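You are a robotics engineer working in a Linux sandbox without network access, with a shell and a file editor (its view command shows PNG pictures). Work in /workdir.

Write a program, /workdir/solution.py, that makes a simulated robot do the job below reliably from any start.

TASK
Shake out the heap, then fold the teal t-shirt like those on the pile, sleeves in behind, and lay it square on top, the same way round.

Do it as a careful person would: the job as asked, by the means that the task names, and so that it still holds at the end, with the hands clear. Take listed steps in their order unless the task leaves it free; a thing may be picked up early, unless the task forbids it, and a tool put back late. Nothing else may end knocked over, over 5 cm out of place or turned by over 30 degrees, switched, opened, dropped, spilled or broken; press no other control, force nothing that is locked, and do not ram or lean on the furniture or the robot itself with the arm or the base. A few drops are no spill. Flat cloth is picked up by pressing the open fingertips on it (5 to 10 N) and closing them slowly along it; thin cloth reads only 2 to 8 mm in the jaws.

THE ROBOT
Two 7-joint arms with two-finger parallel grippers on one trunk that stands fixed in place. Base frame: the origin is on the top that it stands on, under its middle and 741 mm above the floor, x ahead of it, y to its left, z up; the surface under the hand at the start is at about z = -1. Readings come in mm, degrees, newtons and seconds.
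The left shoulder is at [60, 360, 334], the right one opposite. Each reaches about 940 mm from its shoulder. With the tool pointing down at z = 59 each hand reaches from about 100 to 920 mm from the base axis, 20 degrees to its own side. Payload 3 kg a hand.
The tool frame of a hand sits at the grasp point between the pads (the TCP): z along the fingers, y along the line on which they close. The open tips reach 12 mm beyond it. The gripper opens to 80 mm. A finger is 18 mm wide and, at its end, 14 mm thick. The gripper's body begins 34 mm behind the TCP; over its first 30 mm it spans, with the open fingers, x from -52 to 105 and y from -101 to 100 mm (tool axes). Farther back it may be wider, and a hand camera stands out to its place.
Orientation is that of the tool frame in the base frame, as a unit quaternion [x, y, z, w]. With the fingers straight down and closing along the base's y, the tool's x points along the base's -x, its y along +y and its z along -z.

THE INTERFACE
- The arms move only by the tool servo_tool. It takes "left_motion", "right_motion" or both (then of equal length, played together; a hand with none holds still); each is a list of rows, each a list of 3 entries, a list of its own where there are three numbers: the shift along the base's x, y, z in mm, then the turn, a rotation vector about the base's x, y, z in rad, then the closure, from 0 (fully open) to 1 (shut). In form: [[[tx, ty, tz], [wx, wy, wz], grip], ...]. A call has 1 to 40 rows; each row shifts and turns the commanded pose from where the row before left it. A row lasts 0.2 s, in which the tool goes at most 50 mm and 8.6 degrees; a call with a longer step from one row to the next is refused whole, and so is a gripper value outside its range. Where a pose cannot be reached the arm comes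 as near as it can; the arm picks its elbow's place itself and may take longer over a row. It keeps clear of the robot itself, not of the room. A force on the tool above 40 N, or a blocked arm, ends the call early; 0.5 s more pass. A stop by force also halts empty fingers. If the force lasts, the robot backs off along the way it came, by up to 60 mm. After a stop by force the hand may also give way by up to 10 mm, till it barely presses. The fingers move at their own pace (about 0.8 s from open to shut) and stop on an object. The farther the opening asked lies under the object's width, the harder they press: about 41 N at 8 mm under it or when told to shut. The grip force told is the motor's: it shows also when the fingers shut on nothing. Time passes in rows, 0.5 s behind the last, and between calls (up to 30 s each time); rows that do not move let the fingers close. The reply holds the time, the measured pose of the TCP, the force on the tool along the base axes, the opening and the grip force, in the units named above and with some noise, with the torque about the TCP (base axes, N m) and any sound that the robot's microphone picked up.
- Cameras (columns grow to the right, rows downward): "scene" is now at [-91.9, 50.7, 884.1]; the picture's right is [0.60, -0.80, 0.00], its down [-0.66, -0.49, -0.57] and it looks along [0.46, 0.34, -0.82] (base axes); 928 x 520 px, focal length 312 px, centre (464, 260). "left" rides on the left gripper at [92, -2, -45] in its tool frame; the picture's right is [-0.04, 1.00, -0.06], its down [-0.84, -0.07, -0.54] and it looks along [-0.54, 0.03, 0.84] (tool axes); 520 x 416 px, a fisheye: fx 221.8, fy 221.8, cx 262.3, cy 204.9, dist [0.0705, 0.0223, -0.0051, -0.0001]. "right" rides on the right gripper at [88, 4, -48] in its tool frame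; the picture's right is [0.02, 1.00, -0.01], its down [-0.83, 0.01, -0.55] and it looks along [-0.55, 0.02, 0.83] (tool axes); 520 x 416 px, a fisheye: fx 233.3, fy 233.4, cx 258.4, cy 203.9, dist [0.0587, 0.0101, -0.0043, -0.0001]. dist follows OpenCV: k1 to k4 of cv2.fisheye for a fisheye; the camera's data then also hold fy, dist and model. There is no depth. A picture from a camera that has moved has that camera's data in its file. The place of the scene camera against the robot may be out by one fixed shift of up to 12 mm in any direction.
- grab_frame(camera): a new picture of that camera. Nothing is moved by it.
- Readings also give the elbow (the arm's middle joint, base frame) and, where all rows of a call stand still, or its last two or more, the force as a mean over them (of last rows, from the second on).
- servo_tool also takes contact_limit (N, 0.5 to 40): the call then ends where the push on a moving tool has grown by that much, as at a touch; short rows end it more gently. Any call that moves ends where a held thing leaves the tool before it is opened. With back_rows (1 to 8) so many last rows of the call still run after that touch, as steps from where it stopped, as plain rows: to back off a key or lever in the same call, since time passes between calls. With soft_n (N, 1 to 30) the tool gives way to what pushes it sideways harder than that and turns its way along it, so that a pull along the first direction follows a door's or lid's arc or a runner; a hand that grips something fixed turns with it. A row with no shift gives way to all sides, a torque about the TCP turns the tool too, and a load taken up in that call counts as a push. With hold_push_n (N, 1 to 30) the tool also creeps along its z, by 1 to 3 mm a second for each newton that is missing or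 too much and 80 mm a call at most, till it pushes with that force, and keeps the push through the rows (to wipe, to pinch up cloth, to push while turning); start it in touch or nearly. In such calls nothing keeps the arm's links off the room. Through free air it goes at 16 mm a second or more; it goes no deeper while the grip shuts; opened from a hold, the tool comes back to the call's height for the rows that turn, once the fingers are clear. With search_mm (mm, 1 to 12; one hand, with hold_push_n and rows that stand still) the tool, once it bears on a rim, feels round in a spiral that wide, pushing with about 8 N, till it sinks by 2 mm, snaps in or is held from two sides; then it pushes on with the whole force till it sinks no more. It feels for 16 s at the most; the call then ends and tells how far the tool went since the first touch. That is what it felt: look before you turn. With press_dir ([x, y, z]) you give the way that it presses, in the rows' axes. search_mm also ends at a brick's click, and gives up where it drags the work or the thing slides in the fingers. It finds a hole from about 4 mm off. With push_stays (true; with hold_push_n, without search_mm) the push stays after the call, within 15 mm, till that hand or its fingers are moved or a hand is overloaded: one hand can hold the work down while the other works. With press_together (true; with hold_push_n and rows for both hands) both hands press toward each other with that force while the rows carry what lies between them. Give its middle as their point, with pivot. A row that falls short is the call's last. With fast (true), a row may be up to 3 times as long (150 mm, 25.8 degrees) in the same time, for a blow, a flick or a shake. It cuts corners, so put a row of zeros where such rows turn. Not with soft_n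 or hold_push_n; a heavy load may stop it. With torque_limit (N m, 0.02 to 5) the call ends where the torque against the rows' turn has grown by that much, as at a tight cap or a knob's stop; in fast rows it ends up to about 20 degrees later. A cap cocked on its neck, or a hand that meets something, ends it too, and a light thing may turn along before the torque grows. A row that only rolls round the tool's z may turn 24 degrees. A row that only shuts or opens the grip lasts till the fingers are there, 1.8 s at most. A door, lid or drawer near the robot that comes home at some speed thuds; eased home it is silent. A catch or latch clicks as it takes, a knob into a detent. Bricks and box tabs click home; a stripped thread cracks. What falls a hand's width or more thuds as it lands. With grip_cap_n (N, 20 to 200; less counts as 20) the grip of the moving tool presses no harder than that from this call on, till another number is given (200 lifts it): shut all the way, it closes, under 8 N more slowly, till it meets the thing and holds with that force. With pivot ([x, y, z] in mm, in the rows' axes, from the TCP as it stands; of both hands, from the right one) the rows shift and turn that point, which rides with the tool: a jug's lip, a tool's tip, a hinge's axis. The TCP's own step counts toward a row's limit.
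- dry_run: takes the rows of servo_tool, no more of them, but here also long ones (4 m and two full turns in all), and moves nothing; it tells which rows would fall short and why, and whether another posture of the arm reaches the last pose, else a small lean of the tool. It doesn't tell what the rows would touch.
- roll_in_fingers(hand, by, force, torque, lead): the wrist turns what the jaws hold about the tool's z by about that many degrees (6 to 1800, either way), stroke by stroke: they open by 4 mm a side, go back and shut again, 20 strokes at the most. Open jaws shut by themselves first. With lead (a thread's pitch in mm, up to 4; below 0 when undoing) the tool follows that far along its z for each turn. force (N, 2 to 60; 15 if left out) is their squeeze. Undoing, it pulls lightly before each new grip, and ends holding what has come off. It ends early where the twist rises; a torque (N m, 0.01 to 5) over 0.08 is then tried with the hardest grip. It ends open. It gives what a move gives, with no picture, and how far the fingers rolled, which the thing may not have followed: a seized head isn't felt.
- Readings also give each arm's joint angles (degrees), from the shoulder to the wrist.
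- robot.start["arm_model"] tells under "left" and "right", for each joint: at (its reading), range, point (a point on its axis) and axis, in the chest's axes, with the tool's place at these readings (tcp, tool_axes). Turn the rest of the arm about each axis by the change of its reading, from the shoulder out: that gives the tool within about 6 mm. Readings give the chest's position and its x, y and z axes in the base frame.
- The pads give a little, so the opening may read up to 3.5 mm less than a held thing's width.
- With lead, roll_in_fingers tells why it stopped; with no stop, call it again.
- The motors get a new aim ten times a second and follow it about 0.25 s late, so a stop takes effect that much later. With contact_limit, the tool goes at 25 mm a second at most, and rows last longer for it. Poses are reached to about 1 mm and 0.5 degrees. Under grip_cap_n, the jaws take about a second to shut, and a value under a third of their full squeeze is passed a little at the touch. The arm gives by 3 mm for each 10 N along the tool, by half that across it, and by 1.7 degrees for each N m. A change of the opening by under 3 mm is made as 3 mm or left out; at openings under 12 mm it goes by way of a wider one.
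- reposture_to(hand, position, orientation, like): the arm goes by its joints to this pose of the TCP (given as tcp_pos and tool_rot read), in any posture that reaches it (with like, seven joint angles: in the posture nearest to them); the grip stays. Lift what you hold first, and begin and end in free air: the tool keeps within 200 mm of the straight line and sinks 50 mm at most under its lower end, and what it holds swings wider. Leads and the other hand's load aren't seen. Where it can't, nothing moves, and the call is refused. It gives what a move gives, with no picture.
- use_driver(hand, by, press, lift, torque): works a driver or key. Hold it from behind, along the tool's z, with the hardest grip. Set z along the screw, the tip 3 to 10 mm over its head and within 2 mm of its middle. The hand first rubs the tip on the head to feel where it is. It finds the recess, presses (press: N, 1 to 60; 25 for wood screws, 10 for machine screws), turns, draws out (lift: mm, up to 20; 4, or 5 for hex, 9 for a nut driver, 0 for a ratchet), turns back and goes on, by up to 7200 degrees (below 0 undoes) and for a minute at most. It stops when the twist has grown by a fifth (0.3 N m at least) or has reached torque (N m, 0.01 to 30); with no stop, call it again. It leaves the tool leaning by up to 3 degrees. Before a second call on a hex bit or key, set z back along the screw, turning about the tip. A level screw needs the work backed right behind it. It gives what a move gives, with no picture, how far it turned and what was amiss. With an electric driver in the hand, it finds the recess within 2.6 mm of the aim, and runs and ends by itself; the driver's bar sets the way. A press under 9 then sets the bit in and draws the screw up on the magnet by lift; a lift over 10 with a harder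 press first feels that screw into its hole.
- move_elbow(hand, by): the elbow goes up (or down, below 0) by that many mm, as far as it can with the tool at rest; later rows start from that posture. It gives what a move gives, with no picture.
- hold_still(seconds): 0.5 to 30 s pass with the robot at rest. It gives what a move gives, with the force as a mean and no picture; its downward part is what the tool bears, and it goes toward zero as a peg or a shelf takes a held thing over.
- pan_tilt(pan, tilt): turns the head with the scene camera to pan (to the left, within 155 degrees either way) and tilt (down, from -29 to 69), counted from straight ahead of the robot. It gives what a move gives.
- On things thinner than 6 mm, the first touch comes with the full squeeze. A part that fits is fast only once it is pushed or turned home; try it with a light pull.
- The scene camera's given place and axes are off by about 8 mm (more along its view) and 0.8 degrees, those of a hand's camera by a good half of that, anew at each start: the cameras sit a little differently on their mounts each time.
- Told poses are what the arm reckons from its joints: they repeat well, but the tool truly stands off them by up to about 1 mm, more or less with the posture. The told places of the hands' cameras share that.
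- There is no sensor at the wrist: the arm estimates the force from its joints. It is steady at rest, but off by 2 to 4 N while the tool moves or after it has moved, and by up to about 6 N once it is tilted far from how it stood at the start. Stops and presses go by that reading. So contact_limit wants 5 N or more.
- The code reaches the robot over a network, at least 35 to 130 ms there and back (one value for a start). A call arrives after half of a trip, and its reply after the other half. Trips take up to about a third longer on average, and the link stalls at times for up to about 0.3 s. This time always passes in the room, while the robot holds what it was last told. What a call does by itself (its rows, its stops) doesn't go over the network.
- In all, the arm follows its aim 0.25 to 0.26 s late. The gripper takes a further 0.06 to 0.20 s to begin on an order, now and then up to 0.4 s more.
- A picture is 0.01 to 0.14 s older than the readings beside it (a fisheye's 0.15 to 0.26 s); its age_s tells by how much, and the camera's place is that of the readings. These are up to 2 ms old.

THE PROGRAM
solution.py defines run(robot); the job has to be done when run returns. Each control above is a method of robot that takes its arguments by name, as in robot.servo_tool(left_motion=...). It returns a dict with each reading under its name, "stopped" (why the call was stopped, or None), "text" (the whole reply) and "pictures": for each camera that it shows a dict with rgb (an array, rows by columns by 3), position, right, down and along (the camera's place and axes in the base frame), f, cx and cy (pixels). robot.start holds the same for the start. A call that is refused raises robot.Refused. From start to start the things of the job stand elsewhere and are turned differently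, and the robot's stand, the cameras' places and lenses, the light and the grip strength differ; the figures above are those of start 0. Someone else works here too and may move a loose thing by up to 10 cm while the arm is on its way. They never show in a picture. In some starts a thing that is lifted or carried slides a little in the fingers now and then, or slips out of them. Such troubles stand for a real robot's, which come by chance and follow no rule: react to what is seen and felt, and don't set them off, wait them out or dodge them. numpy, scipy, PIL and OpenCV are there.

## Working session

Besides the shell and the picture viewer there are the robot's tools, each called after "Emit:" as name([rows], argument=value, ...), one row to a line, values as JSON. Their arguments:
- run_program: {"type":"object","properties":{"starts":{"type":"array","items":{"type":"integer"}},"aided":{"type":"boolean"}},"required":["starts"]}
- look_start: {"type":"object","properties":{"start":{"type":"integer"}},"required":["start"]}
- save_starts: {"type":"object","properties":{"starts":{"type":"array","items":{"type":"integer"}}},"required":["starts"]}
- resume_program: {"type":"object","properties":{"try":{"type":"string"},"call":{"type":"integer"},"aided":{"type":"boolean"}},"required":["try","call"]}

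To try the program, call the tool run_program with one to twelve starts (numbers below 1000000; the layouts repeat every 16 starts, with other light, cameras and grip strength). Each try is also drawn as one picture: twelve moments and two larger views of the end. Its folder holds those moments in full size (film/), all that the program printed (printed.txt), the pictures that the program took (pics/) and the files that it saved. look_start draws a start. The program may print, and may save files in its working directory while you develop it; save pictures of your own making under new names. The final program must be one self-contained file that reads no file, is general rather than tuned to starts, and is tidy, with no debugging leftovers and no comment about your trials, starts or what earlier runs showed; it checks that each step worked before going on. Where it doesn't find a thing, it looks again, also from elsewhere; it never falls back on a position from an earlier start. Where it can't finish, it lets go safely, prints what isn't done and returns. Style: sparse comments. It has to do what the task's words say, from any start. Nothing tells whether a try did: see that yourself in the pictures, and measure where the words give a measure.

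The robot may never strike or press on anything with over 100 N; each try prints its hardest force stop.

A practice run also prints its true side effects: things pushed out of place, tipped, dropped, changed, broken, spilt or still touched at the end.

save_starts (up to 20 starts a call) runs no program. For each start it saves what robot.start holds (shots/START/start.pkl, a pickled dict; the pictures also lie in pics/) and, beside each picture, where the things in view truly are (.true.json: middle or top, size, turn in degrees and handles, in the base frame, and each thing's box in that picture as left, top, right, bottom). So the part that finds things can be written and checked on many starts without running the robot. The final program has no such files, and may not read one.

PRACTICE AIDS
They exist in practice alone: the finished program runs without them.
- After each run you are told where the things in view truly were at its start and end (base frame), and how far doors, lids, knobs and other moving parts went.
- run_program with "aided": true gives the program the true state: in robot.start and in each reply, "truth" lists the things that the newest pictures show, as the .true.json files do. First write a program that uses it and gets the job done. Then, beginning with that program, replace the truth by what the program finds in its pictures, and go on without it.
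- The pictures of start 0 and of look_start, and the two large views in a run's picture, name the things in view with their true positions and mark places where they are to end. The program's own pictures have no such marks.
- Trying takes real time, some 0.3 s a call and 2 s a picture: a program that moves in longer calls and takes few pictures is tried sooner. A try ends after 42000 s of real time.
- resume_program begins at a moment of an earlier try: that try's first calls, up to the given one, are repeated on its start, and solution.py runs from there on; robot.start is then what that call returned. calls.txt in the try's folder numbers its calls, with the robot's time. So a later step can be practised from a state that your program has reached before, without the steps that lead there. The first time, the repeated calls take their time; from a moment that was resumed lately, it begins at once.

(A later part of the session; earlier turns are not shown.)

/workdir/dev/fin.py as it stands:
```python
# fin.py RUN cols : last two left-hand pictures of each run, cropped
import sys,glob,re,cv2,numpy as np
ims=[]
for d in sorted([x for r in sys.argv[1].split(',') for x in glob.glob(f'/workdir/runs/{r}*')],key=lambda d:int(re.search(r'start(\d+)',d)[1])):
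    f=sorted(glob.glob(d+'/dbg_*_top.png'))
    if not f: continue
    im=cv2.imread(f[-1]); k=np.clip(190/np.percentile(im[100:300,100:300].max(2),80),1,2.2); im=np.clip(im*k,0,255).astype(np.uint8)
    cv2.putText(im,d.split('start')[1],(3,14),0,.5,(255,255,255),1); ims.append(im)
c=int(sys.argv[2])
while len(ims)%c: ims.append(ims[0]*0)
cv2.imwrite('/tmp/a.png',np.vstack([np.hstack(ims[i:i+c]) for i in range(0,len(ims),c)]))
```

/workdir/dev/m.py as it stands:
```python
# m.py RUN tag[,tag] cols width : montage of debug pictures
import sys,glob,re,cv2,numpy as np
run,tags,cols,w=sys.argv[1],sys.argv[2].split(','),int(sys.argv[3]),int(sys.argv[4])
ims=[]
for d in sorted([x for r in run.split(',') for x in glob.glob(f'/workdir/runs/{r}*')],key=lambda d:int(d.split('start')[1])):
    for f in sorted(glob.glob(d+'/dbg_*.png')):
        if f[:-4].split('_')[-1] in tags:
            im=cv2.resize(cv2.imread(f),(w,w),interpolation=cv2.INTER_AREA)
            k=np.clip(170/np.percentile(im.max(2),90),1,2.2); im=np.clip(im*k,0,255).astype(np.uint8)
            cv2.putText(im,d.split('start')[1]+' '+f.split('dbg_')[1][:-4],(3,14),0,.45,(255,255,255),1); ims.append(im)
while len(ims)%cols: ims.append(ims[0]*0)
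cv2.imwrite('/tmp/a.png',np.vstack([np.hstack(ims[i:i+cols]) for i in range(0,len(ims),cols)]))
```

Emit:
run_program(starts=[112,113,114,115,116,117,118,119,120,121,123,126], aided=true)

```text
start 112: the program ran to its end; ended at 307 s after 145 calls; force stops 0; side effects: none; picture: runs/077_start112/film.png
truly, at the start (base frame, mm): teal t-shirt middle [365.0, 460.0, 31.0], its own corners (two of the hem, then the upper outer ends) [[289.0, 437.0, 0.0], [357.0, 462.0, 0.0], [436.0, 376.0, 0.0], [294.0, 522.0, 0.0]], the middle of its top edge [451.0, 458.0, 4.0], 21% lying open; centre cap middle [239.0, 645.0, 18.0], turned 101.0 degrees; hour marker middle [158.0, 558.0, 15.0], turned 101.0 degrees; hour hand middle [192.0, 622.0, 16.0], turned -169.0 degrees; quarter marker middle [150.0, 598.0, 15.0], turned 101.0 degrees; hour marker middle [117.0, 550.0, 15.0], turned 101.0 degrees; dial nut middle [227.0, 704.0, 16.0], turned 101.0 degrees; clock parts board middle [214.0, 671.0, 8.0], turned -79.0 degrees; hour marker middle [143.0, 637.0, 15.0], turned 101.0 degrees; clock movement middle [296.0, 733.0, 31.0], turned -79.0 degrees; quarter marker middle [109.0, 590.0, 15.0], turned 101.0 degrees; hour marker middle [101.0, 629.0, 15.0], turned 101.0 degrees; hour marker middle [135.0, 676.0, 15.0], turned 101.0 degrees; rubber washer middle [216.0, 763.0, 15.0], turned 101.0 degrees; hour marker middle [94.0, 668.0, 15.0], turned 101.0 degrees; minute hand middle [171.0, 733.0, 16.0], turned -169.0 degrees
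truly, at the end (base frame, mm): teal t-shirt middle [-93.0, 620.0, 40.0], its own corners (two of the hem, then the upper outer ends) [[-30.0, 712.0, 40.0], [4.0, 599.0, 45.0], [-82.0, 662.0, 34.0], [-97.0, 606.0, 35.0]], the middle of its top edge [7.0, 666.0, 39.0], 27% lying open; folded teal t-shirt middle [-76.0, 628.0, 22.0]; folded teal t-shirt middle [-73.0, 636.0, 7.0]; quarter marker middle [86.0, 708.0, 15.0], turned 101.0 degrees; hour marker middle [79.0, 747.0, 15.0], turned 101.0 degrees; hour marker middle [94.0, 668.0, 15.0], turned 101.0 degrees; hour marker middle [101.0, 629.0, 15.0], turned 101.0 degrees; quarter marker middle [109.0, 590.0, 15.0], turned 101.0 degrees; quarter marker middle [128.0, 715.0, 15.0], turned 101.0 degrees; hour marker middle [120.0, 755.0, 15.0], turned 101.0 degrees; hour marker middle [135.0, 676.0, 15.0], turned 101.0 degrees; hour marker middle [143.0, 637.0, 15.0], turned 101.0 degrees; hour marker middle [117.0, 550.0, 15.0], turned 101.0 degrees; quarter marker middle [150.0, 598.0, 15.0], turned 101.0 degrees; minute hand middle [171.0, 733.0, 16.0], turned -169.0 degrees; hour marker middle [158.0, 558.0, 15.0], turned 101.0 degrees
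The shirt lies folded on the pile.

start 113: the program ran to its end; ended at 284 s after 134 calls; force stops 0; side effects: none; picture: runs/077_start113/film.png
truly, at the start (base frame, mm): teal t-shirt middle [388.0, 414.0, 27.0], its own corners (two of the hem, then the upper outer ends) [[314.0, 386.0, -4.0], [380.0, 416.0, -4.0], [465.0, 336.0, -4.0], [312.0, 471.0, -4.0]], the middle of its top edge [474.0, 419.0, 0.0], 21% lying open; centre cap middle [272.0, 620.0, 14.0], turned 96.0 degrees; clock movement middle [336.0, 703.0, 26.0], turned -84.0 degrees; dial nut middle [265.0, 680.0, 12.0], turned 96.0 degrees; hour hand middle [224.0, 600.0, 12.0], turned -174.0 degrees; clock parts board middle [249.0, 648.0, 3.0], turned -84.0 degrees; hour marker middle [184.0, 540.0, 10.0], turned 96.0 degrees; quarter marker middle [180.0, 580.0, 10.0], turned 96.0 degrees; rubber washer middle [259.0, 739.0, 11.0], turned 96.0 degrees; hour marker middle [176.0, 619.0, 10.0], turned 96.0 degrees; hour marker middle [171.0, 659.0, 10.0], turned 96.0 degrees; minute hand middle [211.0, 713.0, 12.0], turned -174.0 degrees; hour marker middle [143.0, 535.0, 10.0], turned 96.0 degrees; quarter marker middle [138.0, 575.0, 10.0], turned 96.0 degrees; quarter marker middle [167.0, 699.0, 10.0], turned 96.0 degrees; hour marker middle [134.0, 615.0, 10.0], turned 96.0 degrees
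truly, at the end (base frame, mm): teal t-shirt middle [-48.0, 561.0, 35.0], its own corners (two of the hem, then the upper outer ends) [[31.0, 637.0, 32.0], [34.0, 522.0, 38.0], [-43.0, 606.0, 25.0], [-23.0, 525.0, 30.0]], the middle of its top edge [57.0, 578.0, 34.0], 26% lying open; folded teal t-shirt middle [-33.0, 568.0, 18.0]; hour marker middle [129.0, 655.0, 10.0], turned 96.0 degrees; hour marker middle [134.0, 615.0, 10.0], turned 96.0 degrees; quarter marker middle [125.0, 694.0, 10.0], turned 96.0 degrees; quarter marker middle [138.0, 575.0, 10.0], turned 96.0 degrees; hour marker middle [121.0, 734.0, 10.0], turned 96.0 degrees; hour marker middle [143.0, 535.0, 10.0], turned 96.0 degrees; hour marker middle [171.0, 659.0, 10.0], turned 96.0 degrees; hour marker middle [176.0, 619.0, 10.0], turned 96.0 degrees; quarter marker middle [167.0, 699.0, 10.0], turned 96.0 degrees; quarter marker middle [180.0, 580.0, 10.0], turned 96.0 degrees; hour marker middle [162.0, 739.0, 10.0], turned 96.0 degrees; hour marker middle [184.0, 540.0, 10.0], turned 96.0 degrees; yellow towel middle [448.0, -320.0, 19.0], its own corners [[346.0, -293.0, 17.0], [418.0, -387.0, -4.0], [544.0, -293.0, -4.0], [379.0, -261.0, -4.0]], 19% lying open; hour hand middle [224.0, 600.0, 12.0], turned -174.0 degrees
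The shirt lies folded on the pile.

start 114: the program ran to its end; ended at 307 s after 140 calls; force stops 0; side effects: none; picture: runs/077_start114/film.png
truly, at the start (base frame, mm): teal t-shirt middle [291.0, 349.0, 30.0], its own corners (two of the hem, then the upper outer ends) [[216.0, 376.0, 0.0], [286.0, 356.0, 0.0], [298.0, 239.0, -1.0], [271.0, 442.0, -1.0]], the middle of its top edge [359.0, 296.0, 3.0], 21% lying open; hour marker middle [191.0, 562.0, 14.0], turned 90.0 degrees; centre cap middle [288.0, 632.0, 17.0], turned 90.0 degrees; hour hand middle [238.0, 618.0, 15.0], turned 180.0 degrees; quarter marker middle [192.0, 602.0, 14.0], turned 90.0 degrees; hour marker middle [149.0, 563.0, 14.0], turned 90.0 degrees; quarter marker middle [150.0, 603.0, 14.0], turned 90.0 degrees; hour marker middle [192.0, 642.0, 14.0], turned 90.0 degrees; clock parts board middle [268.0, 662.0, 7.0], turned -90.0 degrees; dial nut middle [288.0, 692.0, 16.0], turned 90.0 degrees; hour marker middle [150.0, 643.0, 14.0], turned 90.0 degrees; clock movement middle [361.0, 707.0, 30.0], turned -90.0 degrees; hour marker middle [192.0, 682.0, 14.0], turned 90.0 degrees; hour marker middle [150.0, 683.0, 14.0], turned 90.0 degrees; quarter marker middle [192.0, 722.0, 14.0], turned 90.0 degrees; rubber washer middle [288.0, 752.0, 14.0], turned 90.0 degrees
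truly, at the end (base frame, mm): teal t-shirt middle [-33.0, 622.0, 39.0], its own corners (two of the hem, then the upper outer ends) [[56.0, 683.0, 42.0], [51.0, 553.0, 44.0], [-1.0, 654.0, 29.0], [-30.0, 593.0, 39.0]], the middle of its top edge [76.0, 625.0, 37.0], 27% lying open; folded teal t-shirt middle [-18.0, 631.0, 21.0]; folded teal t-shirt middle [-12.0, 637.0, 6.0]; hour marker middle [150.0, 683.0, 14.0], turned 90.0 degrees; quarter marker middle [150.0, 723.0, 14.0], turned 90.0 degrees; hour marker middle [150.0, 643.0, 14.0], turned 90.0 degrees; hour marker middle [150.0, 763.0, 14.0], turned 90.0 degrees; quarter marker middle [150.0, 603.0, 14.0], turned 90.0 degrees; hour marker middle [149.0, 563.0, 14.0], turned 90.0 degrees; hour marker middle [192.0, 682.0, 14.0], turned 90.0 degrees; quarter marker middle [192.0, 722.0, 14.0], turned 90.0 degrees; yellow towel middle [354.0, -322.0, 22.0], its own corners [[256.0, -283.0, 20.0], [317.0, -385.0, -1.0], [453.0, -306.0, -1.0], [293.0, -256.0, -1.0]], 19% lying open; hour marker middle [192.0, 642.0, 14.0], turned 90.0 degrees; hour marker middle [192.0, 762.0, 14.0], turned 90.0 degrees; quarter marker middle [192.0, 602.0, 14.0], turned 90.0 degrees; hour marker middle [191.0, 562.0, 14.0], turned 90.0 degrees
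The shirt lies folded on the pile.

start 115: the program ran to its end; ended at 298 s after 138 calls; force stops 0; side effects: none; picture: runs/077_start115/film.png
truly, at the start (base frame, mm): teal t-shirt middle [516.0, 381.0, 27.0], its own corners (two of the hem, then the upper outer ends) [[438.0, 365.0, -3.0], [509.0, 383.0, -3.0], [579.0, 290.0, -4.0], [451.0, 449.0, -4.0]], the middle of its top edge [602.0, 370.0, 0.0], 21% lying open; hour marker middle [348.0, 582.0, 11.0], turned 92.0 degrees; centre cap middle [442.0, 655.0, 14.0], turned 92.0 degrees; quarter marker middle [347.0, 622.0, 11.0], turned 92.0 degrees; hour hand middle [392.0, 639.0, 12.0], turned -178.0 degrees; hour marker middle [306.0, 581.0, 11.0], turned 92.0 degrees; quarter marker middle [305.0, 621.0, 11.0], turned 92.0 degrees; hour marker middle [346.0, 662.0, 11.0], turned 92.0 degrees; clock parts board middle [421.0, 684.0, 4.0], turned -88.0 degrees; dial nut middle [440.0, 715.0, 13.0], turned 92.0 degrees; hour marker middle [304.0, 661.0, 11.0], turned 92.0 degrees; hour marker middle [345.0, 702.0, 11.0], turned 92.0 degrees; clock movement middle [513.0, 732.0, 27.0], turned -88.0 degrees; hour marker middle [303.0, 701.0, 11.0], turned 92.0 degrees; quarter marker middle [343.0, 742.0, 11.0], turned 92.0 degrees; minute hand middle [389.0, 752.0, 12.0], turned -178.0 degrees
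truly, at the end (base frame, mm): teal t-shirt middle [117.0, 659.0, 36.0], its own corners (two of the hem, then the upper outer ends) [[202.0, 714.0, 32.0], [188.0, 594.0, 37.0], [153.0, 687.0, 31.0], [95.0, 652.0, 33.0]], the middle of its top edge [226.0, 659.0, 37.0], 27% lying open; folded teal t-shirt middle [128.0, 649.0, 18.0]; hour marker middle [303.0, 701.0, 11.0], turned 92.0 degrees; quarter marker middle [301.0, 741.0, 11.0], turned 92.0 degrees; hour marker middle [304.0, 661.0, 11.0], turned 92.0 degrees; quarter marker middle [305.0, 621.0, 11.0], turned 92.0 degrees; hour marker middle [345.0, 702.0, 11.0], turned 92.0 degrees; quarter marker middle [343.0, 742.0, 11.0], turned 92.0 degrees; hour marker middle [306.0, 581.0, 11.0], turned 92.0 degrees; hour marker middle [346.0, 662.0, 11.0], turned 92.0 degrees; quarter marker middle [347.0, 622.0, 11.0], turned 92.0 degrees; hour marker middle [348.0, 582.0, 11.0], turned 92.0 degrees; yellow towel middle [449.0, -322.0, 20.0], its own corners [[353.0, -278.0, 17.0], [408.0, -383.0, -4.0], [548.0, -312.0, -4.0], [392.0, -252.0, -4.0]], 19% lying open; minute hand middle [389.0, 752.0, 12.0], turned -178.0 degrees; hour hand middle [392.0, 639.0, 12.0], turned -178.0 degrees; clock parts board middle [421.0, 684.0, 4.0], turned -88.0 degrees
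The shirt lies folded on the pile.

start 116: the program ran to its end; ended at 293 s after 136 calls; force stops 0; side effects: none; picture: runs/077_start116/film.png
truly, at the start (base frame, mm): teal t-shirt middle [389.0, 273.0, 24.0], its own corners (two of the hem, then the upper outer ends) [[312.0, 253.0, -6.0], [381.0, 275.0, -6.0], [456.0, 186.0, -6.0], [320.0, 338.0, -6.0]], the middle of its top edge [475.0, 267.0, -2.0], 21% lying open; centre cap middle [461.0, 517.0, 12.0], turned 82.0 degrees; hour hand middle [409.0, 510.0, 10.0], turned 172.0 degrees; hour marker middle [367.0, 541.0, 8.0], turned 82.0 degrees; quarter marker middle [362.0, 502.0, 8.0], turned 82.0 degrees; dial nut middle [470.0, 577.0, 10.0], turned 82.0 degrees; hour marker middle [373.0, 581.0, 8.0], turned 82.0 degrees; hour marker middle [356.0, 462.0, 8.0], turned 82.0 degrees; clock parts board middle [445.0, 550.0, 1.0], turned -98.0 degrees; hour marker middle [326.0, 547.0, 8.0], turned 82.0 degrees; quarter marker middle [320.0, 508.0, 8.0], turned 82.0 degrees; quarter marker middle [379.0, 620.0, 8.0], turned 82.0 degrees; hour marker middle [332.0, 587.0, 8.0], turned 82.0 degrees; minute hand middle [426.0, 622.0, 10.0], turned 172.0 degrees; hour marker middle [314.0, 468.0, 8.0], turned 82.0 degrees; rubber washer middle [478.0, 636.0, 9.0], turned 82.0 degrees
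truly, at the end (base frame, mm): teal t-shirt middle [159.0, 560.0, 34.0], its own corners (two of the hem, then the upper outer ends) [[256.0, 582.0, 32.0], [240.0, 504.0, 29.0], [193.0, 611.0, 25.0], [155.0, 554.0, 32.0]], the middle of its top edge [267.0, 544.0, 30.0], 24% lying open; folded teal t-shirt middle [160.0, 563.0, 15.0]; folded teal t-shirt middle [166.0, 569.0, 0.0]; hour marker middle [332.0, 587.0, 8.0], turned 82.0 degrees; quarter marker middle [337.0, 626.0, 8.0], turned 82.0 degrees; hour marker middle [326.0, 547.0, 8.0], turned 82.0 degrees; hour marker middle [343.0, 666.0, 8.0], turned 82.0 degrees; quarter marker middle [320.0, 508.0, 8.0], turned 82.0 degrees; hour marker middle [373.0, 581.0, 8.0], turned 82.0 degrees; quarter marker middle [379.0, 620.0, 8.0], turned 82.0 degrees; hour marker middle [314.0, 468.0, 8.0], turned 82.0 degrees; hour marker middle [367.0, 541.0, 8.0], turned 82.0 degrees; quarter marker middle [362.0, 502.0, 8.0], turned 82.0 degrees; yellow towel middle [392.0, -437.0, 17.0], its own corners [[301.0, -385.0, 14.0], [347.0, -494.0, -7.0], [492.0, -435.0, -7.0], [341.0, -362.0, -7.0]], 19% lying open; hour marker middle [356.0, 462.0, 8.0], turned 82.0 degrees; minute hand middle [426.0, 622.0, 10.0], turned 172.0 degrees
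The shirt lies folded on the pile.

start 117: the program ran to its end; ended at 295 s after 135 calls; force stops 0; side effects: none; picture: runs/077_start117/film.png
truly, at the start (base frame, mm): teal t-shirt middle [483.0, 270.0, 25.0], its own corners (two of the hem, then the upper outer ends) [[409.0, 297.0, -5.0], [478.0, 276.0, -5.0], [489.0, 160.0, -5.0], [463.0, 362.0, -5.0]], the middle of its top edge [551.0, 216.0, -1.0], 20% lying open; hour marker middle [305.0, 455.0, 9.0], turned 83.0 degrees; hour marker middle [347.0, 450.0, 9.0], turned 83.0 degrees; quarter marker middle [310.0, 495.0, 9.0], turned 83.0 degrees; quarter marker middle [351.0, 490.0, 9.0], turned 83.0 degrees; hour marker middle [315.0, 534.0, 9.0], turned 83.0 degrees; hour marker middle [356.0, 529.0, 9.0], turned 83.0 degrees; hour hand middle [399.0, 499.0, 11.0], turned 173.0 degrees; hour marker middle [319.0, 574.0, 9.0], turned 83.0 degrees; hour marker middle [361.0, 569.0, 9.0], turned 83.0 degrees; centre cap middle [450.0, 508.0, 12.0], turned 83.0 degrees; quarter marker middle [324.0, 614.0, 9.0], turned 83.0 degrees; quarter marker middle [366.0, 609.0, 9.0], turned 83.0 degrees; clock parts board middle [434.0, 540.0, 2.0], turned -97.0 degrees; dial nut middle [458.0, 567.0, 11.0], turned 83.0 degrees; folded teal t-shirt middle [145.0, 555.0, 23.0]
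truly, at the end (base frame, mm): teal t-shirt middle [129.0, 551.0, 34.0], its own corners (two of the hem, then the upper outer ends) [[225.0, 593.0, 35.0], [205.0, 480.0, 37.0], [171.0, 593.0, 21.0], [142.0, 508.0, 36.0]], the middle of its top edge [238.0, 536.0, 32.0], 26% lying open; folded teal t-shirt middle [145.0, 555.0, 16.0]; folded teal t-shirt middle [151.0, 561.0, 1.0]; hour marker middle [319.0, 574.0, 9.0], turned 83.0 degrees; quarter marker middle [324.0, 614.0, 9.0], turned 83.0 degrees; hour marker middle [315.0, 534.0, 9.0], turned 83.0 degrees; hour marker middle [329.0, 653.0, 9.0], turned 83.0 degrees; quarter marker middle [310.0, 495.0, 9.0], turned 83.0 degrees; hour marker middle [361.0, 569.0, 9.0], turned 83.0 degrees; quarter marker middle [366.0, 609.0, 9.0], turned 83.0 degrees; hour marker middle [356.0, 529.0, 9.0], turned 83.0 degrees; hour marker middle [305.0, 455.0, 9.0], turned 83.0 degrees; yellow towel middle [403.0, -448.0, 18.0], its own corners [[310.0, -398.0, 15.0], [359.0, -506.0, -6.0], [503.0, -444.0, -6.0], [350.0, -375.0, -6.0]], 19% lying open; quarter marker middle [351.0, 490.0, 9.0], turned 83.0 degrees; hour marker middle [347.0, 450.0, 9.0], turned 83.0 degrees; minute hand middle [413.0, 612.0, 11.0], turned 173.0 degrees
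The shirt lies folded on the pile.

start 118: the program ran to its end; ended at 299 s after 138 calls; force stops 0; side effects: none; picture: runs/077_start118/film.png
truly, at the start (base frame, mm): teal t-shirt middle [467.0, 243.0, 26.0], its own corners (two of the hem, then the upper outer ends) [[388.0, 254.0, -5.0], [461.0, 248.0, -5.0], [497.0, 137.0, -5.0], [428.0, 329.0, -5.0]], the middle of its top edge [545.0, 205.0, -1.0], 21% lying open; centre cap middle [418.0, 514.0, 13.0], turned 86.0 degrees; dial nut middle [422.0, 574.0, 11.0], turned 86.0 degrees; hour hand middle [367.0, 503.0, 11.0], turned 176.0 degrees; clock movement middle [496.0, 584.0, 26.0], turned -94.0 degrees; hour marker middle [323.0, 530.0, 10.0], turned 86.0 degrees; hour marker middle [326.0, 570.0, 10.0], turned 86.0 degrees; rubber washer middle [426.0, 634.0, 10.0], turned 86.0 degrees; clock parts board middle [400.0, 546.0, 3.0], turned -94.0 degrees; minute hand middle [375.0, 616.0, 11.0], turned 176.0 degrees; quarter marker middle [321.0, 491.0, 10.0], turned 86.0 degrees; quarter marker middle [328.0, 610.0, 10.0], turned 86.0 degrees; hour marker middle [318.0, 451.0, 10.0], turned 86.0 degrees; hour marker middle [281.0, 533.0, 10.0], turned 86.0 degrees; hour marker middle [284.0, 573.0, 10.0], turned 86.0 degrees; hour marker middle [331.0, 650.0, 10.0], turned 86.0 degrees
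truly, at the end (base frame, mm): teal t-shirt middle [102.0, 611.0, 34.0], its own corners (two of the hem, then the upper outer ends) [[186.0, 672.0, 34.0], [193.0, 579.0, 31.0], [135.0, 669.0, 24.0], [111.0, 575.0, 30.0]], the middle of its top edge [213.0, 630.0, 31.0], 27% lying open; hour marker middle [289.0, 653.0, 10.0], turned 86.0 degrees; quarter marker middle [286.0, 613.0, 10.0], turned 86.0 degrees; hour marker middle [284.0, 573.0, 10.0], turned 86.0 degrees; hour marker middle [281.0, 533.0, 10.0], turned 86.0 degrees; hour marker middle [331.0, 650.0, 10.0], turned 86.0 degrees; quarter marker middle [328.0, 610.0, 10.0], turned 86.0 degrees; yellow towel middle [426.0, -442.0, 18.0], its own corners [[331.0, -398.0, 16.0], [386.0, -503.0, -5.0], [526.0, -432.0, -5.0], [370.0, -372.0, -5.0]], 19% lying open; hour marker middle [326.0, 570.0, 10.0], turned 86.0 degrees; quarter marker middle [279.0, 493.0, 10.0], turned 86.0 degrees; hour marker middle [323.0, 530.0, 10.0], turned 86.0 degrees; minute hand middle [375.0, 616.0, 11.0], turned 176.0 degrees; hour marker middle [276.0, 453.0, 10.0], turned 86.0 degrees; quarter marker middle [321.0, 491.0, 10.0], turned 86.0 degrees; hour marker middle [318.0, 451.0, 10.0], turned 86.0 degrees; hour hand middle [367.0, 503.0, 11.0], turned 176.0 degrees
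The shirt lies folded on the pile.

start 119: the program ran to its end; ended at 344 s after 159 calls; force stops 0; side effects: none; picture: runs/077_start119/film.png
truly, at the start (base frame, mm): teal t-shirt middle [375.0, 449.0, 28.0], its own corners (two of the hem, then the upper outer ends) [[299.0, 426.0, -2.0], [368.0, 451.0, -2.0], [446.0, 365.0, -3.0], [304.0, 511.0, -3.0]], the middle of its top edge [462.0, 447.0, 2.0], 21% lying open; hour marker middle [212.0, 636.0, 12.0], turned 96.0 degrees; centre cap middle [300.0, 717.0, 15.0], turned 96.0 degrees; hour hand middle [252.0, 697.0, 13.0], turned -174.0 degrees; hour marker middle [170.0, 632.0, 12.0], turned 96.0 degrees; quarter marker middle [208.0, 676.0, 12.0], turned 96.0 degrees; quarter marker middle [166.0, 671.0, 12.0], turned 96.0 degrees; hour marker middle [203.0, 716.0, 12.0], turned 96.0 degrees; clock parts board middle [277.0, 744.0, 5.0], turned -84.0 degrees; dial nut middle [293.0, 776.0, 14.0], turned 96.0 degrees; clock movement middle [364.0, 799.0, 28.0], turned -84.0 degrees; yellow towel middle [476.0, -223.0, 21.0], its own corners [[374.0, -197.0, 18.0], [447.0, -290.0, -3.0], [573.0, -196.0, -3.0], [408.0, -165.0, -3.0]], 19% lying open; hour marker middle [162.0, 711.0, 12.0], turned 96.0 degrees; hour marker middle [199.0, 755.0, 12.0], turned 96.0 degrees
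truly, at the end (base frame, mm): teal t-shirt middle [-27.0, 692.0, 36.0], its own corners (two of the hem, then the upper outer ends) [[65.0, 755.0, 32.0], [61.0, 635.0, 39.0], [-2.0, 781.0, 28.0], [-29.0, 674.0, 28.0]], the middle of its top edge [82.0, 680.0, 50.0], 26% lying open; folded teal t-shirt middle [-10.0, 686.0, 19.0]; hour marker middle [157.0, 751.0, 12.0], turned 96.0 degrees; quarter marker middle [153.0, 791.0, 12.0], turned 96.0 degrees; hour marker middle [162.0, 711.0, 12.0], turned 96.0 degrees; hour marker middle [148.0, 830.0, 12.0], turned 96.0 degrees; quarter marker middle [166.0, 671.0, 12.0], turned 96.0 degrees; hour marker middle [170.0, 632.0, 12.0], turned 96.0 degrees; hour marker middle [199.0, 755.0, 12.0], turned 96.0 degrees; quarter marker middle [194.0, 795.0, 12.0], turned 96.0 degrees; hour marker middle [203.0, 716.0, 12.0], turned 96.0 degrees; hour marker middle [190.0, 835.0, 12.0], turned 96.0 degrees; quarter marker middle [208.0, 676.0, 12.0], turned 96.0 degrees; hour marker middle [212.0, 636.0, 12.0], turned 96.0 degrees; minute hand middle [239.0, 809.0, 13.0], turned -174.0 degrees; hour hand middle [252.0, 697.0, 13.0], turned -174.0 degrees
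The shirt lies folded on the pile.

start 120: the program ran to its end; ended at 308 s after 143 calls; force stops 0; side effects: none; picture: runs/077_start120/film.png
truly, at the start (base frame, mm): teal t-shirt middle [411.0, 272.0, 23.0], its own corners (two of the hem, then the upper outer ends) [[337.0, 302.0, -7.0], [406.0, 278.0, -7.0], [413.0, 162.0, -7.0], [394.0, 365.0, -7.0]], the middle of its top edge [477.0, 216.0, -3.0], 21% lying open; centre cap middle [364.0, 552.0, 10.0], turned 81.0 degrees; dial nut middle [373.0, 611.0, 9.0], turned 81.0 degrees; hour hand middle [312.0, 545.0, 9.0], turned 171.0 degrees; clock movement middle [448.0, 614.0, 23.0], turned -99.0 degrees; quarter marker middle [264.0, 537.0, 7.0], turned 81.0 degrees; clock parts board middle [349.0, 584.0, 0.0], turned -99.0 degrees; hour marker middle [258.0, 497.0, 7.0], turned 81.0 degrees; hour marker middle [271.0, 576.0, 7.0], turned 81.0 degrees; rubber washer middle [383.0, 670.0, 8.0], turned 81.0 degrees; hour marker middle [277.0, 616.0, 7.0], turned 81.0 degrees; minute hand middle [330.0, 657.0, 9.0], turned 171.0 degrees; quarter marker middle [223.0, 543.0, 7.0], turned 81.0 degrees; hour marker middle [217.0, 504.0, 7.0], turned 81.0 degrees; quarter marker middle [283.0, 655.0, 7.0], turned 81.0 degrees; hour marker middle [229.0, 583.0, 7.0], turned 81.0 degrees
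truly, at the end (base frame, mm): teal t-shirt middle [45.0, 636.0, 32.0], its own corners (two of the hem, then the upper outer ends) [[133.0, 700.0, 32.0], [122.0, 572.0, 33.0], [78.0, 670.0, 20.0], [46.0, 606.0, 29.0]], the middle of its top edge [154.0, 638.0, 31.0], 27% lying open; quarter marker middle [242.0, 662.0, 7.0], turned 81.0 degrees; hour marker middle [235.0, 622.0, 7.0], turned 81.0 degrees; hour marker middle [248.0, 702.0, 7.0], turned 81.0 degrees; hour marker middle [229.0, 583.0, 7.0], turned 81.0 degrees; yellow towel middle [285.0, -402.0, 16.0], its own corners [[194.0, -349.0, 13.0], [239.0, -458.0, -8.0], [385.0, -401.0, -8.0], [235.0, -327.0, -8.0]], 19% lying open; quarter marker middle [223.0, 543.0, 7.0], turned 81.0 degrees; quarter marker middle [283.0, 655.0, 7.0], turned 81.0 degrees; hour marker middle [277.0, 616.0, 7.0], turned 81.0 degrees; hour marker middle [289.0, 695.0, 7.0], turned 81.0 degrees; hour marker middle [271.0, 576.0, 7.0], turned 81.0 degrees; hour marker middle [217.0, 504.0, 7.0], turned 81.0 degrees; quarter marker middle [264.0, 537.0, 7.0], turned 81.0 degrees; hour marker middle [258.0, 497.0, 7.0], turned 81.0 degrees; minute hand middle [330.0, 657.0, 9.0], turned 171.0 degrees; hour hand middle [312.0, 545.0, 9.0], turned 171.0 degrees
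The shirt lies folded on the pile.

start 121: the program ran to its end; ended at 296 s after 139 calls; force stops 0; side effects: none; picture: runs/077_start121/film.png
truly, at the start (base frame, mm): teal t-shirt middle [447.0, 231.0, 32.0], its own corners (two of the hem, then the upper outer ends) [[370.0, 250.0, 1.0], [442.0, 237.0, 1.0], [465.0, 123.0, 1.0], [417.0, 321.0, 1.0]], the middle of its top edge [520.0, 185.0, 5.0], 20% lying open; centre cap middle [383.0, 494.0, 19.0], turned 82.0 degrees; dial nut middle [392.0, 553.0, 17.0], turned 82.0 degrees; clock movement middle [466.0, 557.0, 32.0], turned -98.0 degrees; hour hand middle [332.0, 487.0, 17.0], turned 172.0 degrees; rubber washer middle [401.0, 612.0, 16.0], turned 82.0 degrees; clock parts board middle [368.0, 526.0, 9.0], turned -98.0 degrees; minute hand middle [348.0, 599.0, 17.0], turned 172.0 degrees; hour marker middle [290.0, 518.0, 16.0], turned 82.0 degrees; hour marker middle [295.0, 557.0, 16.0], turned 82.0 degrees; quarter marker middle [284.0, 478.0, 16.0], turned 82.0 degrees; quarter marker middle [301.0, 597.0, 16.0], turned 82.0 degrees; hour marker middle [278.0, 439.0, 16.0], turned 82.0 degrees; hour marker middle [307.0, 636.0, 16.0], turned 82.0 degrees; hour marker middle [248.0, 524.0, 16.0], turned 82.0 degrees; hour marker middle [254.0, 563.0, 16.0], turned 82.0 degrees
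truly, at the end (base frame, mm): teal t-shirt middle [63.0, 570.0, 42.0], its own corners (two of the hem, then the upper outer ends) [[167.0, 594.0, 40.0], [140.0, 501.0, 40.0], [108.0, 620.0, 28.0], [63.0, 518.0, 38.0]], the middle of its top edge [165.0, 538.0, 41.0], 26% lying open; folded teal t-shirt middle [81.0, 573.0, 8.0]; quarter marker middle [260.0, 603.0, 16.0], turned 82.0 degrees; hour marker middle [266.0, 643.0, 16.0], turned 82.0 degrees; hour marker middle [254.0, 563.0, 16.0], turned 82.0 degrees; hour marker middle [248.0, 524.0, 16.0], turned 82.0 degrees; yellow towel middle [313.0, -460.0, 24.0], its own corners [[221.0, -408.0, 22.0], [268.0, -517.0, 1.0], [413.0, -459.0, 1.0], [262.0, -386.0, 1.0]], 19% lying open; quarter marker middle [242.0, 484.0, 16.0], turned 82.0 degrees; quarter marker middle [301.0, 597.0, 16.0], turned 82.0 degrees; hour marker middle [307.0, 636.0, 16.0], turned 82.0 degrees; hour marker middle [295.0, 557.0, 16.0], turned 82.0 degrees; hour marker middle [290.0, 518.0, 16.0], turned 82.0 degrees; hour marker middle [236.0, 445.0, 16.0], turned 82.0 degrees; quarter marker middle [284.0, 478.0, 16.0], turned 82.0 degrees; minute hand middle [348.0, 599.0, 17.0], turned 172.0 degrees; hour marker middle [278.0, 439.0, 16.0], turned 82.0 degrees
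The shirt lies folded on the pile.

start 123: the program ran to its end; ended at 324 s after 140 calls; force stops 0; side effects: none; picture: runs/077_start123/film.png
truly, at the start (base frame, mm): teal t-shirt middle [338.0, 477.0, 23.0], its own corners (two of the hem, then the upper outer ends) [[262.0, 454.0, -7.0], [330.0, 479.0, -7.0], [409.0, 393.0, -8.0], [267.0, 539.0, -8.0]], the middle of its top edge [424.0, 475.0, -4.0], 20% lying open; centre cap middle [184.0, 664.0, 10.0], turned 103.0 degrees; clock movement middle [238.0, 754.0, 23.0], turned -77.0 degrees; hour hand middle [139.0, 639.0, 8.0], turned -167.0 degrees; dial nut middle [170.0, 722.0, 9.0], turned 103.0 degrees; hour marker middle [107.0, 574.0, 7.0], turned 103.0 degrees
truly, at the end (base frame, mm): teal t-shirt middle [-125.0, 640.0, 32.0], its own corners (two of the hem, then the upper outer ends) [[-44.0, 727.0, 33.0], [-56.0, 578.0, 39.0], [-101.0, 698.0, 20.0], [-125.0, 620.0, 29.0]], the middle of its top edge [-16.0, 667.0, 31.0], 28% lying open; folded teal t-shirt middle [-119.0, 640.0, 14.0]; quarter marker middle [29.0, 720.0, 7.0], turned 103.0 degrees; hour marker middle [20.0, 758.0, 7.0], turned 103.0 degrees; hour marker middle [38.0, 681.0, 7.0], turned 103.0 degrees; hour marker middle [48.0, 642.0, 7.0], turned 103.0 degrees; quarter marker middle [70.0, 729.0, 7.0], turned 103.0 degrees; hour marker middle [61.0, 768.0, 7.0], turned 103.0 degrees; quarter marker middle [57.0, 603.0, 7.0], turned 103.0 degrees; hour marker middle [79.0, 690.0, 7.0], turned 103.0 degrees; hour marker middle [89.0, 651.0, 7.0], turned 103.0 degrees; hour marker middle [66.0, 564.0, 7.0], turned 103.0 degrees; quarter marker middle [98.0, 613.0, 7.0], turned 103.0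 degrees; minute hand middle [113.0, 748.0, 8.0], turned -167.0 degrees; hour marker middle [107.0, 574.0, 7.0], turned 103.0 degrees; hour hand middle [139.0, 639.0, 8.0], turned -167.0 degrees
The shirt lies folded on the pile.

start 126: the program ran to its end; ended at 304 s after 138 calls; force stops 0; side effects: none; picture: runs/077_start126/film.png
truly, at the start (base frame, mm): teal t-shirt middle [290.0, 431.0, 22.0], its own corners (two of the hem, then the upper outer ends) [[212.0, 418.0, -8.0], [283.0, 434.0, -8.0], [351.0, 339.0, -9.0], [227.0, 501.0, -9.0]], the middle of its top edge [376.0, 419.0, -5.0], 20% lying open; centre cap middle [237.0, 627.0, 9.0], turned 98.0 degrees; yellow towel middle [434.0, -309.0, 14.0], its own corners [[331.0, -285.0, 12.0], [406.0, -377.0, -9.0], [529.0, -280.0, -9.0], [364.0, -252.0, -9.0]], 19% lying open; clock movement middle [299.0, 711.0, 22.0], turned -82.0 degrees; hour hand middle [189.0, 606.0, 7.0], turned -172.0 degrees; dial nut middle [229.0, 686.0, 8.0], turned 98.0 degrees; hour marker middle [151.0, 544.0, 6.0], turned 98.0 degrees
truly, at the end (base frame, mm): teal t-shirt middle [-75.0, 563.0, 30.0], its own corners (two of the hem, then the upper outer ends) [[12.0, 644.0, 28.0], [4.0, 520.0, 29.0], [-57.0, 614.0, 21.0], [-66.0, 530.0, 27.0]], the middle of its top edge [34.0, 575.0, 26.0], 26% lying open; folded teal t-shirt middle [-60.0, 564.0, 12.0]; folded teal t-shirt middle [-55.0, 571.0, -3.0]; hour marker middle [93.0, 658.0, 6.0], turned 98.0 degrees; hour marker middle [99.0, 618.0, 6.0], turned 98.0 degrees; quarter marker middle [88.0, 697.0, 6.0], turned 98.0 degrees; quarter marker middle [104.0, 578.0, 6.0], turned 98.0 degrees; hour marker middle [82.0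, 737.0, 6.0], turned 98.0 degrees; hour marker middle [109.0, 539.0, 6.0], turned 98.0 degrees; hour marker middle [135.0, 663.0, 6.0], turned 98.0 degrees; hour marker middle [140.0, 624.0, 6.0], turned 98.0 degrees; quarter marker middle [129.0, 703.0, 6.0], turned 98.0 degrees; quarter marker middle [146.0, 584.0, 6.0], turned 98.0 degrees; hour marker middle [124.0, 743.0, 6.0], turned 98.0 degrees; yellow towel middle [434.0, -309.0, 15.0], its own corners [[332.0, -282.0, 15.0], [406.0, -377.0, -9.0], [529.0, -280.0, -9.0], [365.0, -250.0, -9.0]], 19% lying open; hour marker middle [151.0, 544.0, 6.0], turned 98.0 degrees
The shirt lies folded on the pile.
```

```bash
cd /workdir; python3 dev/r.py 077; python3 dev/fin.py 077 4; python3 -c "
import cv2; a=cv2.imread('/tmp/a.png'); cv2.imwrite('/tmp/a.png',cv2.resize(a,None,fx=.75,fy=.75,interpolation=cv2.INTER_AREA))"
```

```text
== 112 near=14 pin=80
    chk95/0 taut201 taut191 taut179 taut197 taut191 slv[237,225] neck[214,0] c1=81[106,238] pk214x175
    print -1 -42 shown 91 over 29 top 46 | (-102,53)(-114,-96)(99,-102)(92,53) top 87 tip(13,25) neck(94,-34)
    print -1 -2 shown 93 over 22 top 34 | (-108,74)(-116,-82)(91,-88)(92,73) top 80 tip(11,28) neck(94,-4)
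    print -2 -2 shown 94 over 18 top 21 | (-113,76)(-118,-85)(89,-89)(82,88) top 60 tip(13,30) neck(95,-4)
== 113 near=10 pin=74
    chk100/0 taut214 taut211 slv[233,242] neck[216,15] c1=80[112,225] pk216x158
    print 4 -58 shown 89 over 33 top 33 | (-87,46)(-112,-104)(97,-109)(70,44) top 90 tip(-1,43) neck(87,-54)
    print 6 -3 shown 90 over 14 top 29 | (-99,78)(-112,-83)(88,-82)(73,87) top 72 tip(0,45) neck(89,-2)
    print 0 -3 shown 95 over 10 top 19 | (-100,81)(-112,-86)(87,-86)(73,89) top 55 tip(0,45) neck(90,-5)
== 114 near=14 pin=80
    chk95/0 taut211 taut215 slv[238,235] neck[222,5] c1=79[108,247] pk222x172
    print 1 -27 shown 93 over 32 top 40 | (-110,57)(-109,-87)(101,-103)(82,62) top 86 tip(18,22) neck(93,-20)
    print 0 -7 shown 97 over 24 top 32 | (-107,72)(-106,-84)(95,-98)(80,78) top 74 tip(19,20) neck(94,-2)
    print 0 -7 shown 97 over 21 top 21 | (-111,75)(-107,-85)(94,-99)(80,81) top 59 tip(19,21) neck(97,-3)
== 115 near=14 pin=74
    chk98/0 taut204 taut204 slv[242,232] neck[220,0] c1=75[108,243] pk220x174
    print 4 -50 shown 92 over 33 top 39 | (-115,-102)(98,-122)(80,45)(-103,43) top 92 tip(19,34) neck(93,-49)
    print 3 12 shown 96 over 18 top 33 | (-110,87)(-111,-68)(95,-84)(90,84) top 75 tip(21,38) neck(96,16)
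    print 0 12 shown 98 over 12 top 19 | (-107,96)(-112,-69)(92,-85)(85,98) top 58 tip(22,39) neck(97,15)
== 116 near=10 pin=80
    chk60/0 taut218 taut216 slv[221,227] neck[218,7] c1=77[112,233] pk218x163
    print 25 -27 shown 90 over 22 top 39 | (-94,52)(-90,-91)(98,-92)(86,66) top 88 tip(22,57) neck(104,-16)
    print 25 -9 shown 91 over 19 top 31 | (-97,67)(-92,-81)(105,-81)(84,75) top 72 tip(24,53) neck(104,-3)
    print 20 -3 shown 96 over 15 top 21 | (-104,72)(-94,-79)(106,-79)(94,82) top 53 tip(25,54) neck(106,-3)
== 117 near=14 pin=74
    chk93/0 taut200 taut200 slv[223,241] neck[220,5] c1=76[108,238] pk220x161
    print 3 -44 shown 88 over 31 top 40 | (-104,49)(-114,-86)(97,-115)(72,51) top 88 tip(21,37) neck(92,-47)
    print 2 -11 shown 95 over 18 top 34 | (-103,74)(-114,-72)(91,-100)(89,64) top 73 tip(23,38) neck(93,-13)
    print 2 -7 shown 95 over 14 top 18 | (-109,76)(-114,-77)(89,-99)(91,65) top 54 tip(23,38) neck(95,-12)
== 118 near=14 pin=80
    chk88/0 taut150 taut193 taut199 slv[233,235] neck[218,-1] c1=72[112,239] pk218x165
    print 13 -34 shown 96 over 24 top 44 | (-107,55)(-107,-93)(108,-106)(85,56) top 81 tip(28,51) neck(100,-30)
    print 12 7 shown 92 over 23 top 37 | (-107,78)(-110,-67)(101,-79)(91,83) top 71 tip(28,54) neck(102,12)
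    print 11 6 shown 97 over 19 top 22 | (-110,80)(-112,-70)(98,-86)(93,85) top 54 tip(29,55) neck(103,8)
== 119 near=10 pin=74
    chk100/0 taut207 taut207 slv[240,245] neck[222,-0] c1=105[111,249] pk222x172
    print -4 -93 shown 66 over 38 top 33 | (-87,50)(-114,-113)(113,-129)(83,29) top 90 tip(28,48) neck(94,-93)
    print -5 -30 shown 94 over 18 top 28 | (-105,93)(-117,-66)(111,-80)(95,80) top 69 tip(27,91) neck(94,-34)
    print -6 -17 shown 95 over 21 top 33 | (-104,103)(-115,-59)(99,-80)(97,84) top 66 tip(30,94) neck(95,-17)
    print -6 -20 shown 98 over 20 top 16 | (-105,104)(-118,-60)(97,-87)(98,87) top 55 tip(30,94) neck(93,-20)
== 120 near=14 pin=80
    chk84/0 taut171 taut210 taut204 slv[243,235] neck[212,5] c1=82[105,238] pk212x173
    print 6 -40 shown 87 over 34 top 37 | (-98,41)(-113,-96)(97,-113)(80,61) top 94 tip(18,41) neck(90,-40)
    print 0 15 shown 99 over 19 top 31 | (-113,79)(-112,-77)(92,-80)(82,96) top 72 tip(17,41) neck(94,13)
    print 1 13 shown 98 over 13 top 19 | (-111,86)(-113,-77)(90,-81)(83,99) top 53 tip(18,42) neck(95,13)
== 121 near=14 pin=74
    chk82/0 taut200 taut189 taut198 taut195 slv[231,240] neck[214,4] c1=81[102,234] pk214x163
    print 1 -52 shown 94 over 27 top 36 | (-110,-106)(96,-115)(73,51)(-107,48) top 86 tip(17,51) neck(89,-52)
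    print 2 -14 shown 98 over 14 top 28 | (-116,-87)(95,-91)(88,70)(-103,77) top 77 tip(17,51) neck(90,-15)
    print 0 -13 shown 99 over 10 top 17 | (-117,-87)(92,-90)(88,72)(-105,80) top 61 tip(17,51) neck(91,-15)
== 123 near=14 pin=74
    chk76/0 taut209 taut211 slv[248,222] neck[219,-2] c1=83[122,237] pk219x174
    print 9 -56 shown 94 over 35 top 40 | (-94,57)(-104,-110)(112,-123)(100,34) top 78 tip(33,42) neck(102,-57)
    print 11 -3 shown 95 over 22 top 31 | (-91,96)(-109,-80)(108,-90)(103,67) top 65 tip(35,46) neck(105,-7)
    print 11 -3 shown 96 over 19 top 21 | (-93,98)(-110,-81)(104,-93)(102,72) top 50 tip(35,46) neck(107,-7)
== 126 near=14 pin=80
    chk96/0 taut204 taut211 slv[227,242] neck[214,6] c1=82[102,238] pk214x165
    print -1 -52 shown 94 over 28 top 40 | (-110,43)(-113,-96)(99,-113)(84,54) top 74 tip(8,47) neck(90,-52)
    print -1 -2 shown 99 over 19 top 34 | (-104,82)(-113,-81)(93,-86)(88,77) top 66 tip(10,47) neck(95,-3)
    print 0 0 shown 97 over 13 top 19 | (-111,79)(-115,-80)(92,-87)(92,79) top 49 tip(11,48) neck(96,-3)
```

View /tmp/a.png

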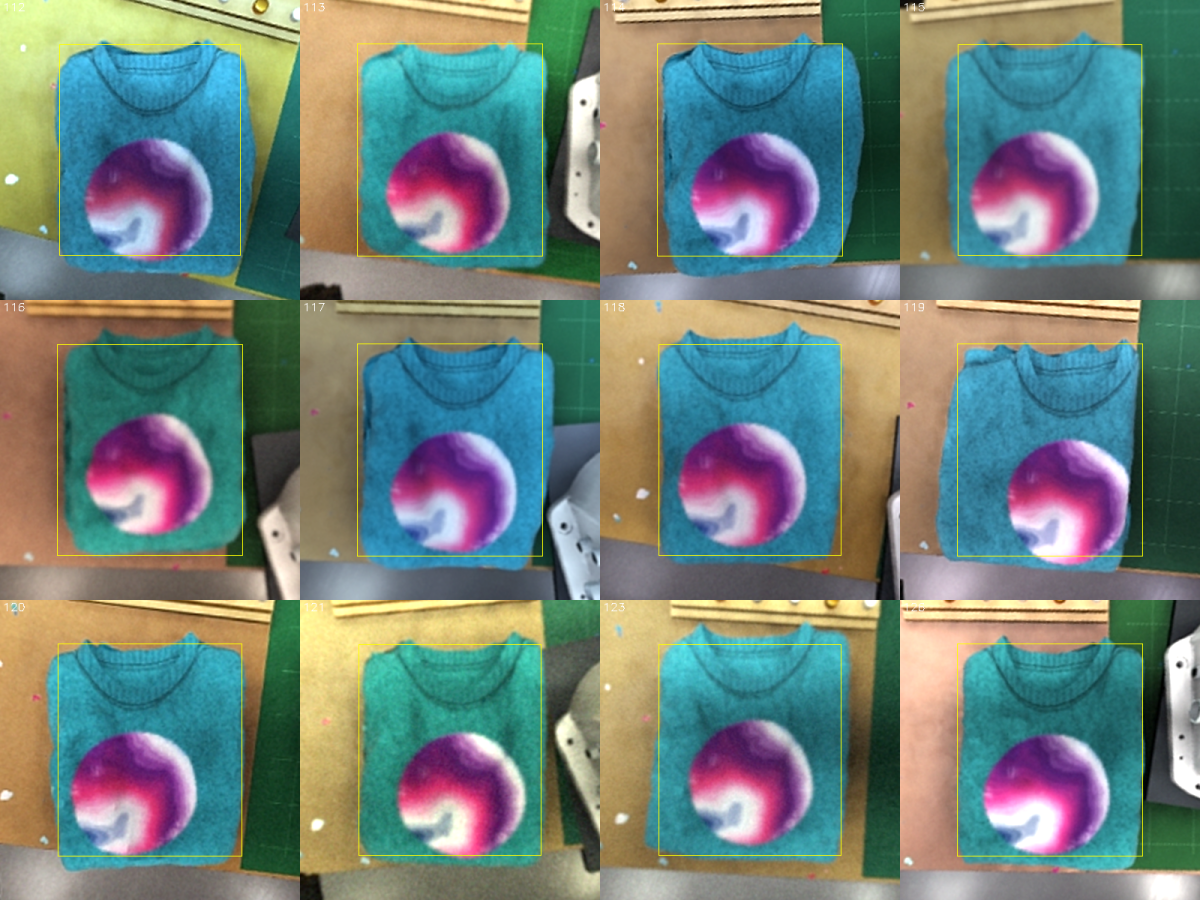

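```bash
cd /workdir; cp -r src src_077; python3 dev/m.py 077_start119,065_start102,077_start123,077_start118 halved,side 4 330; for d in 077_start119 065_start102 077_start123 077_start118; do grep -A8 "^halved" runs/$d/log.txt | grep -v "VAR\|park" | cut -c1-120 | head -6; done
```

```text
halved [488.8, 158.4] 182.4 neck [222.6, -0.2] 211.3 body 343.7 [98.6, -246.3]
  .travel<pinch t=167/1412 l[405, 373, 112] g44.0 f[0, -1, 0] q[-2, -5, 0, 166, 0, 19, -14] 
  .pinch<lay_over t=170/1457 l[399, 354, 12] g1.8 f[-1, 0, 0] q[2, 19, 1, 163, 5, -3, -15] 
  .lay_over<fold_first_side t=172/1509 l[420, 111, 28] g1.6 f[-1, 1, 0] q[34, 22, 0, 147, 0, 11, 49] 
  .fold_first_side<run t=174/1537 l[420, 112, 28] g31.6 f[0, 1, 0] q[34, 22, 0, 147, 1, 11, 49] 
  .fold_first_side<run t=175/1563 l[421, 76, 118] g31.6 f[0, -1, 0] q[38, 8, 0, 146, 0, 26, 52] 
halved [460.5, 66.2] 179.5 neck [220.5, 5.8] 212.2 body 374.7 [89.8, -220.4]
straighten right [31.8, -49.7, -21.9, 159.7, -17.6, 68.9, 15.7] [7.9, -46.4, 0.0, 160.3, 0.1, 66.2, -0.3]
  .travel<pinch t=158/1228 l[396, 256, 79] g44.3 f[-1, 0, 0] q[34, 4, -16, 164, 5, 12, -2] 
  .pinch<lay_over t=161/1249 l[390, 236, 11] g1.9 f[0, -1, 0] q[26, 20, 0, 160, 21, 0, -11] 
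  .lay_over<fold_first_side t=164/1280 l[399, 43, 25] g1.9 f[0, -1, -2] q[59, 26, -12, 141, 21, 15, 39] 
  .lay_over<fold_first_side t=165/1302 l[399, 43, 26] g31.9 f[-1, -1, 0] q[59, 25, -12, 141, 21, 14, 40] 
halved [481.3, 148.1] 185.6 neck [219.1, -2.1] 212.4 body 328.4 [106.4, -232.0]
  .travel<pinch t=178/1616 l[377, 344, 107] g44.5 f[0, 0, 0] q[-1, -7, 4, 169, 2, 21, -8] 
  .pinch<lay_over t=181/1654 l[376, 325, 7] g3.1 f[0, 2, 0] q[7, 20, -2, 166, -4, -6, 1] 
  .lay_over<fold_first_side t=184/1705 l[407, 103, 23] g3.1 f[0, 1, 0] q[33, 22, 3, 148, -6, 10, 58] 
  .fold_first_side<run t=185/1726 l[407, 104, 23] g32.0 f[0, 1, -1] q[33, 22, 3, 148, -6, 10, 58] 
  .fold_first_side<run t=187/1758 l[410, 69, 113] g32.0 f[-1, 1, -1] q[34, 9, 6, 146, -2, 25, 59] 
halved [467.9, 39.3] 178.5 neck [218.9, -1.9] 212.3 body 330.7 [102.3, -228.3]
straighten right [20.1, -53.8, -31.7, 158.8, -25.9, 72.6, 23.0] [-14.7, -46.4, -0.5, 160.3, -0.1, 66.2, -0.6]
  .travel<pinch t=159/1449 l[394, 243, 110] g44.0 f[0, 0, -2] q[34, -3, -15, 164, -3, 19, 5] 
  .pinch<lay_over t=162/1491 l[388, 223, 10] g2.8 f[2, 1, 0] q[28, 20, 0, 159, 20, 0, -9] 
  .lay_over<fold_first_side t=165/1554 l[392, 8, 25] g2.8 f[2, 2, -2] q[61, 27, -12, 138, 19, 17, 43] 
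  .fold_first_side<run t=166/1584 l[392, 8, 26] g32.0 f[2, 1, -2] q[61, 27, -11, 138, 19, 17, 43] 
```

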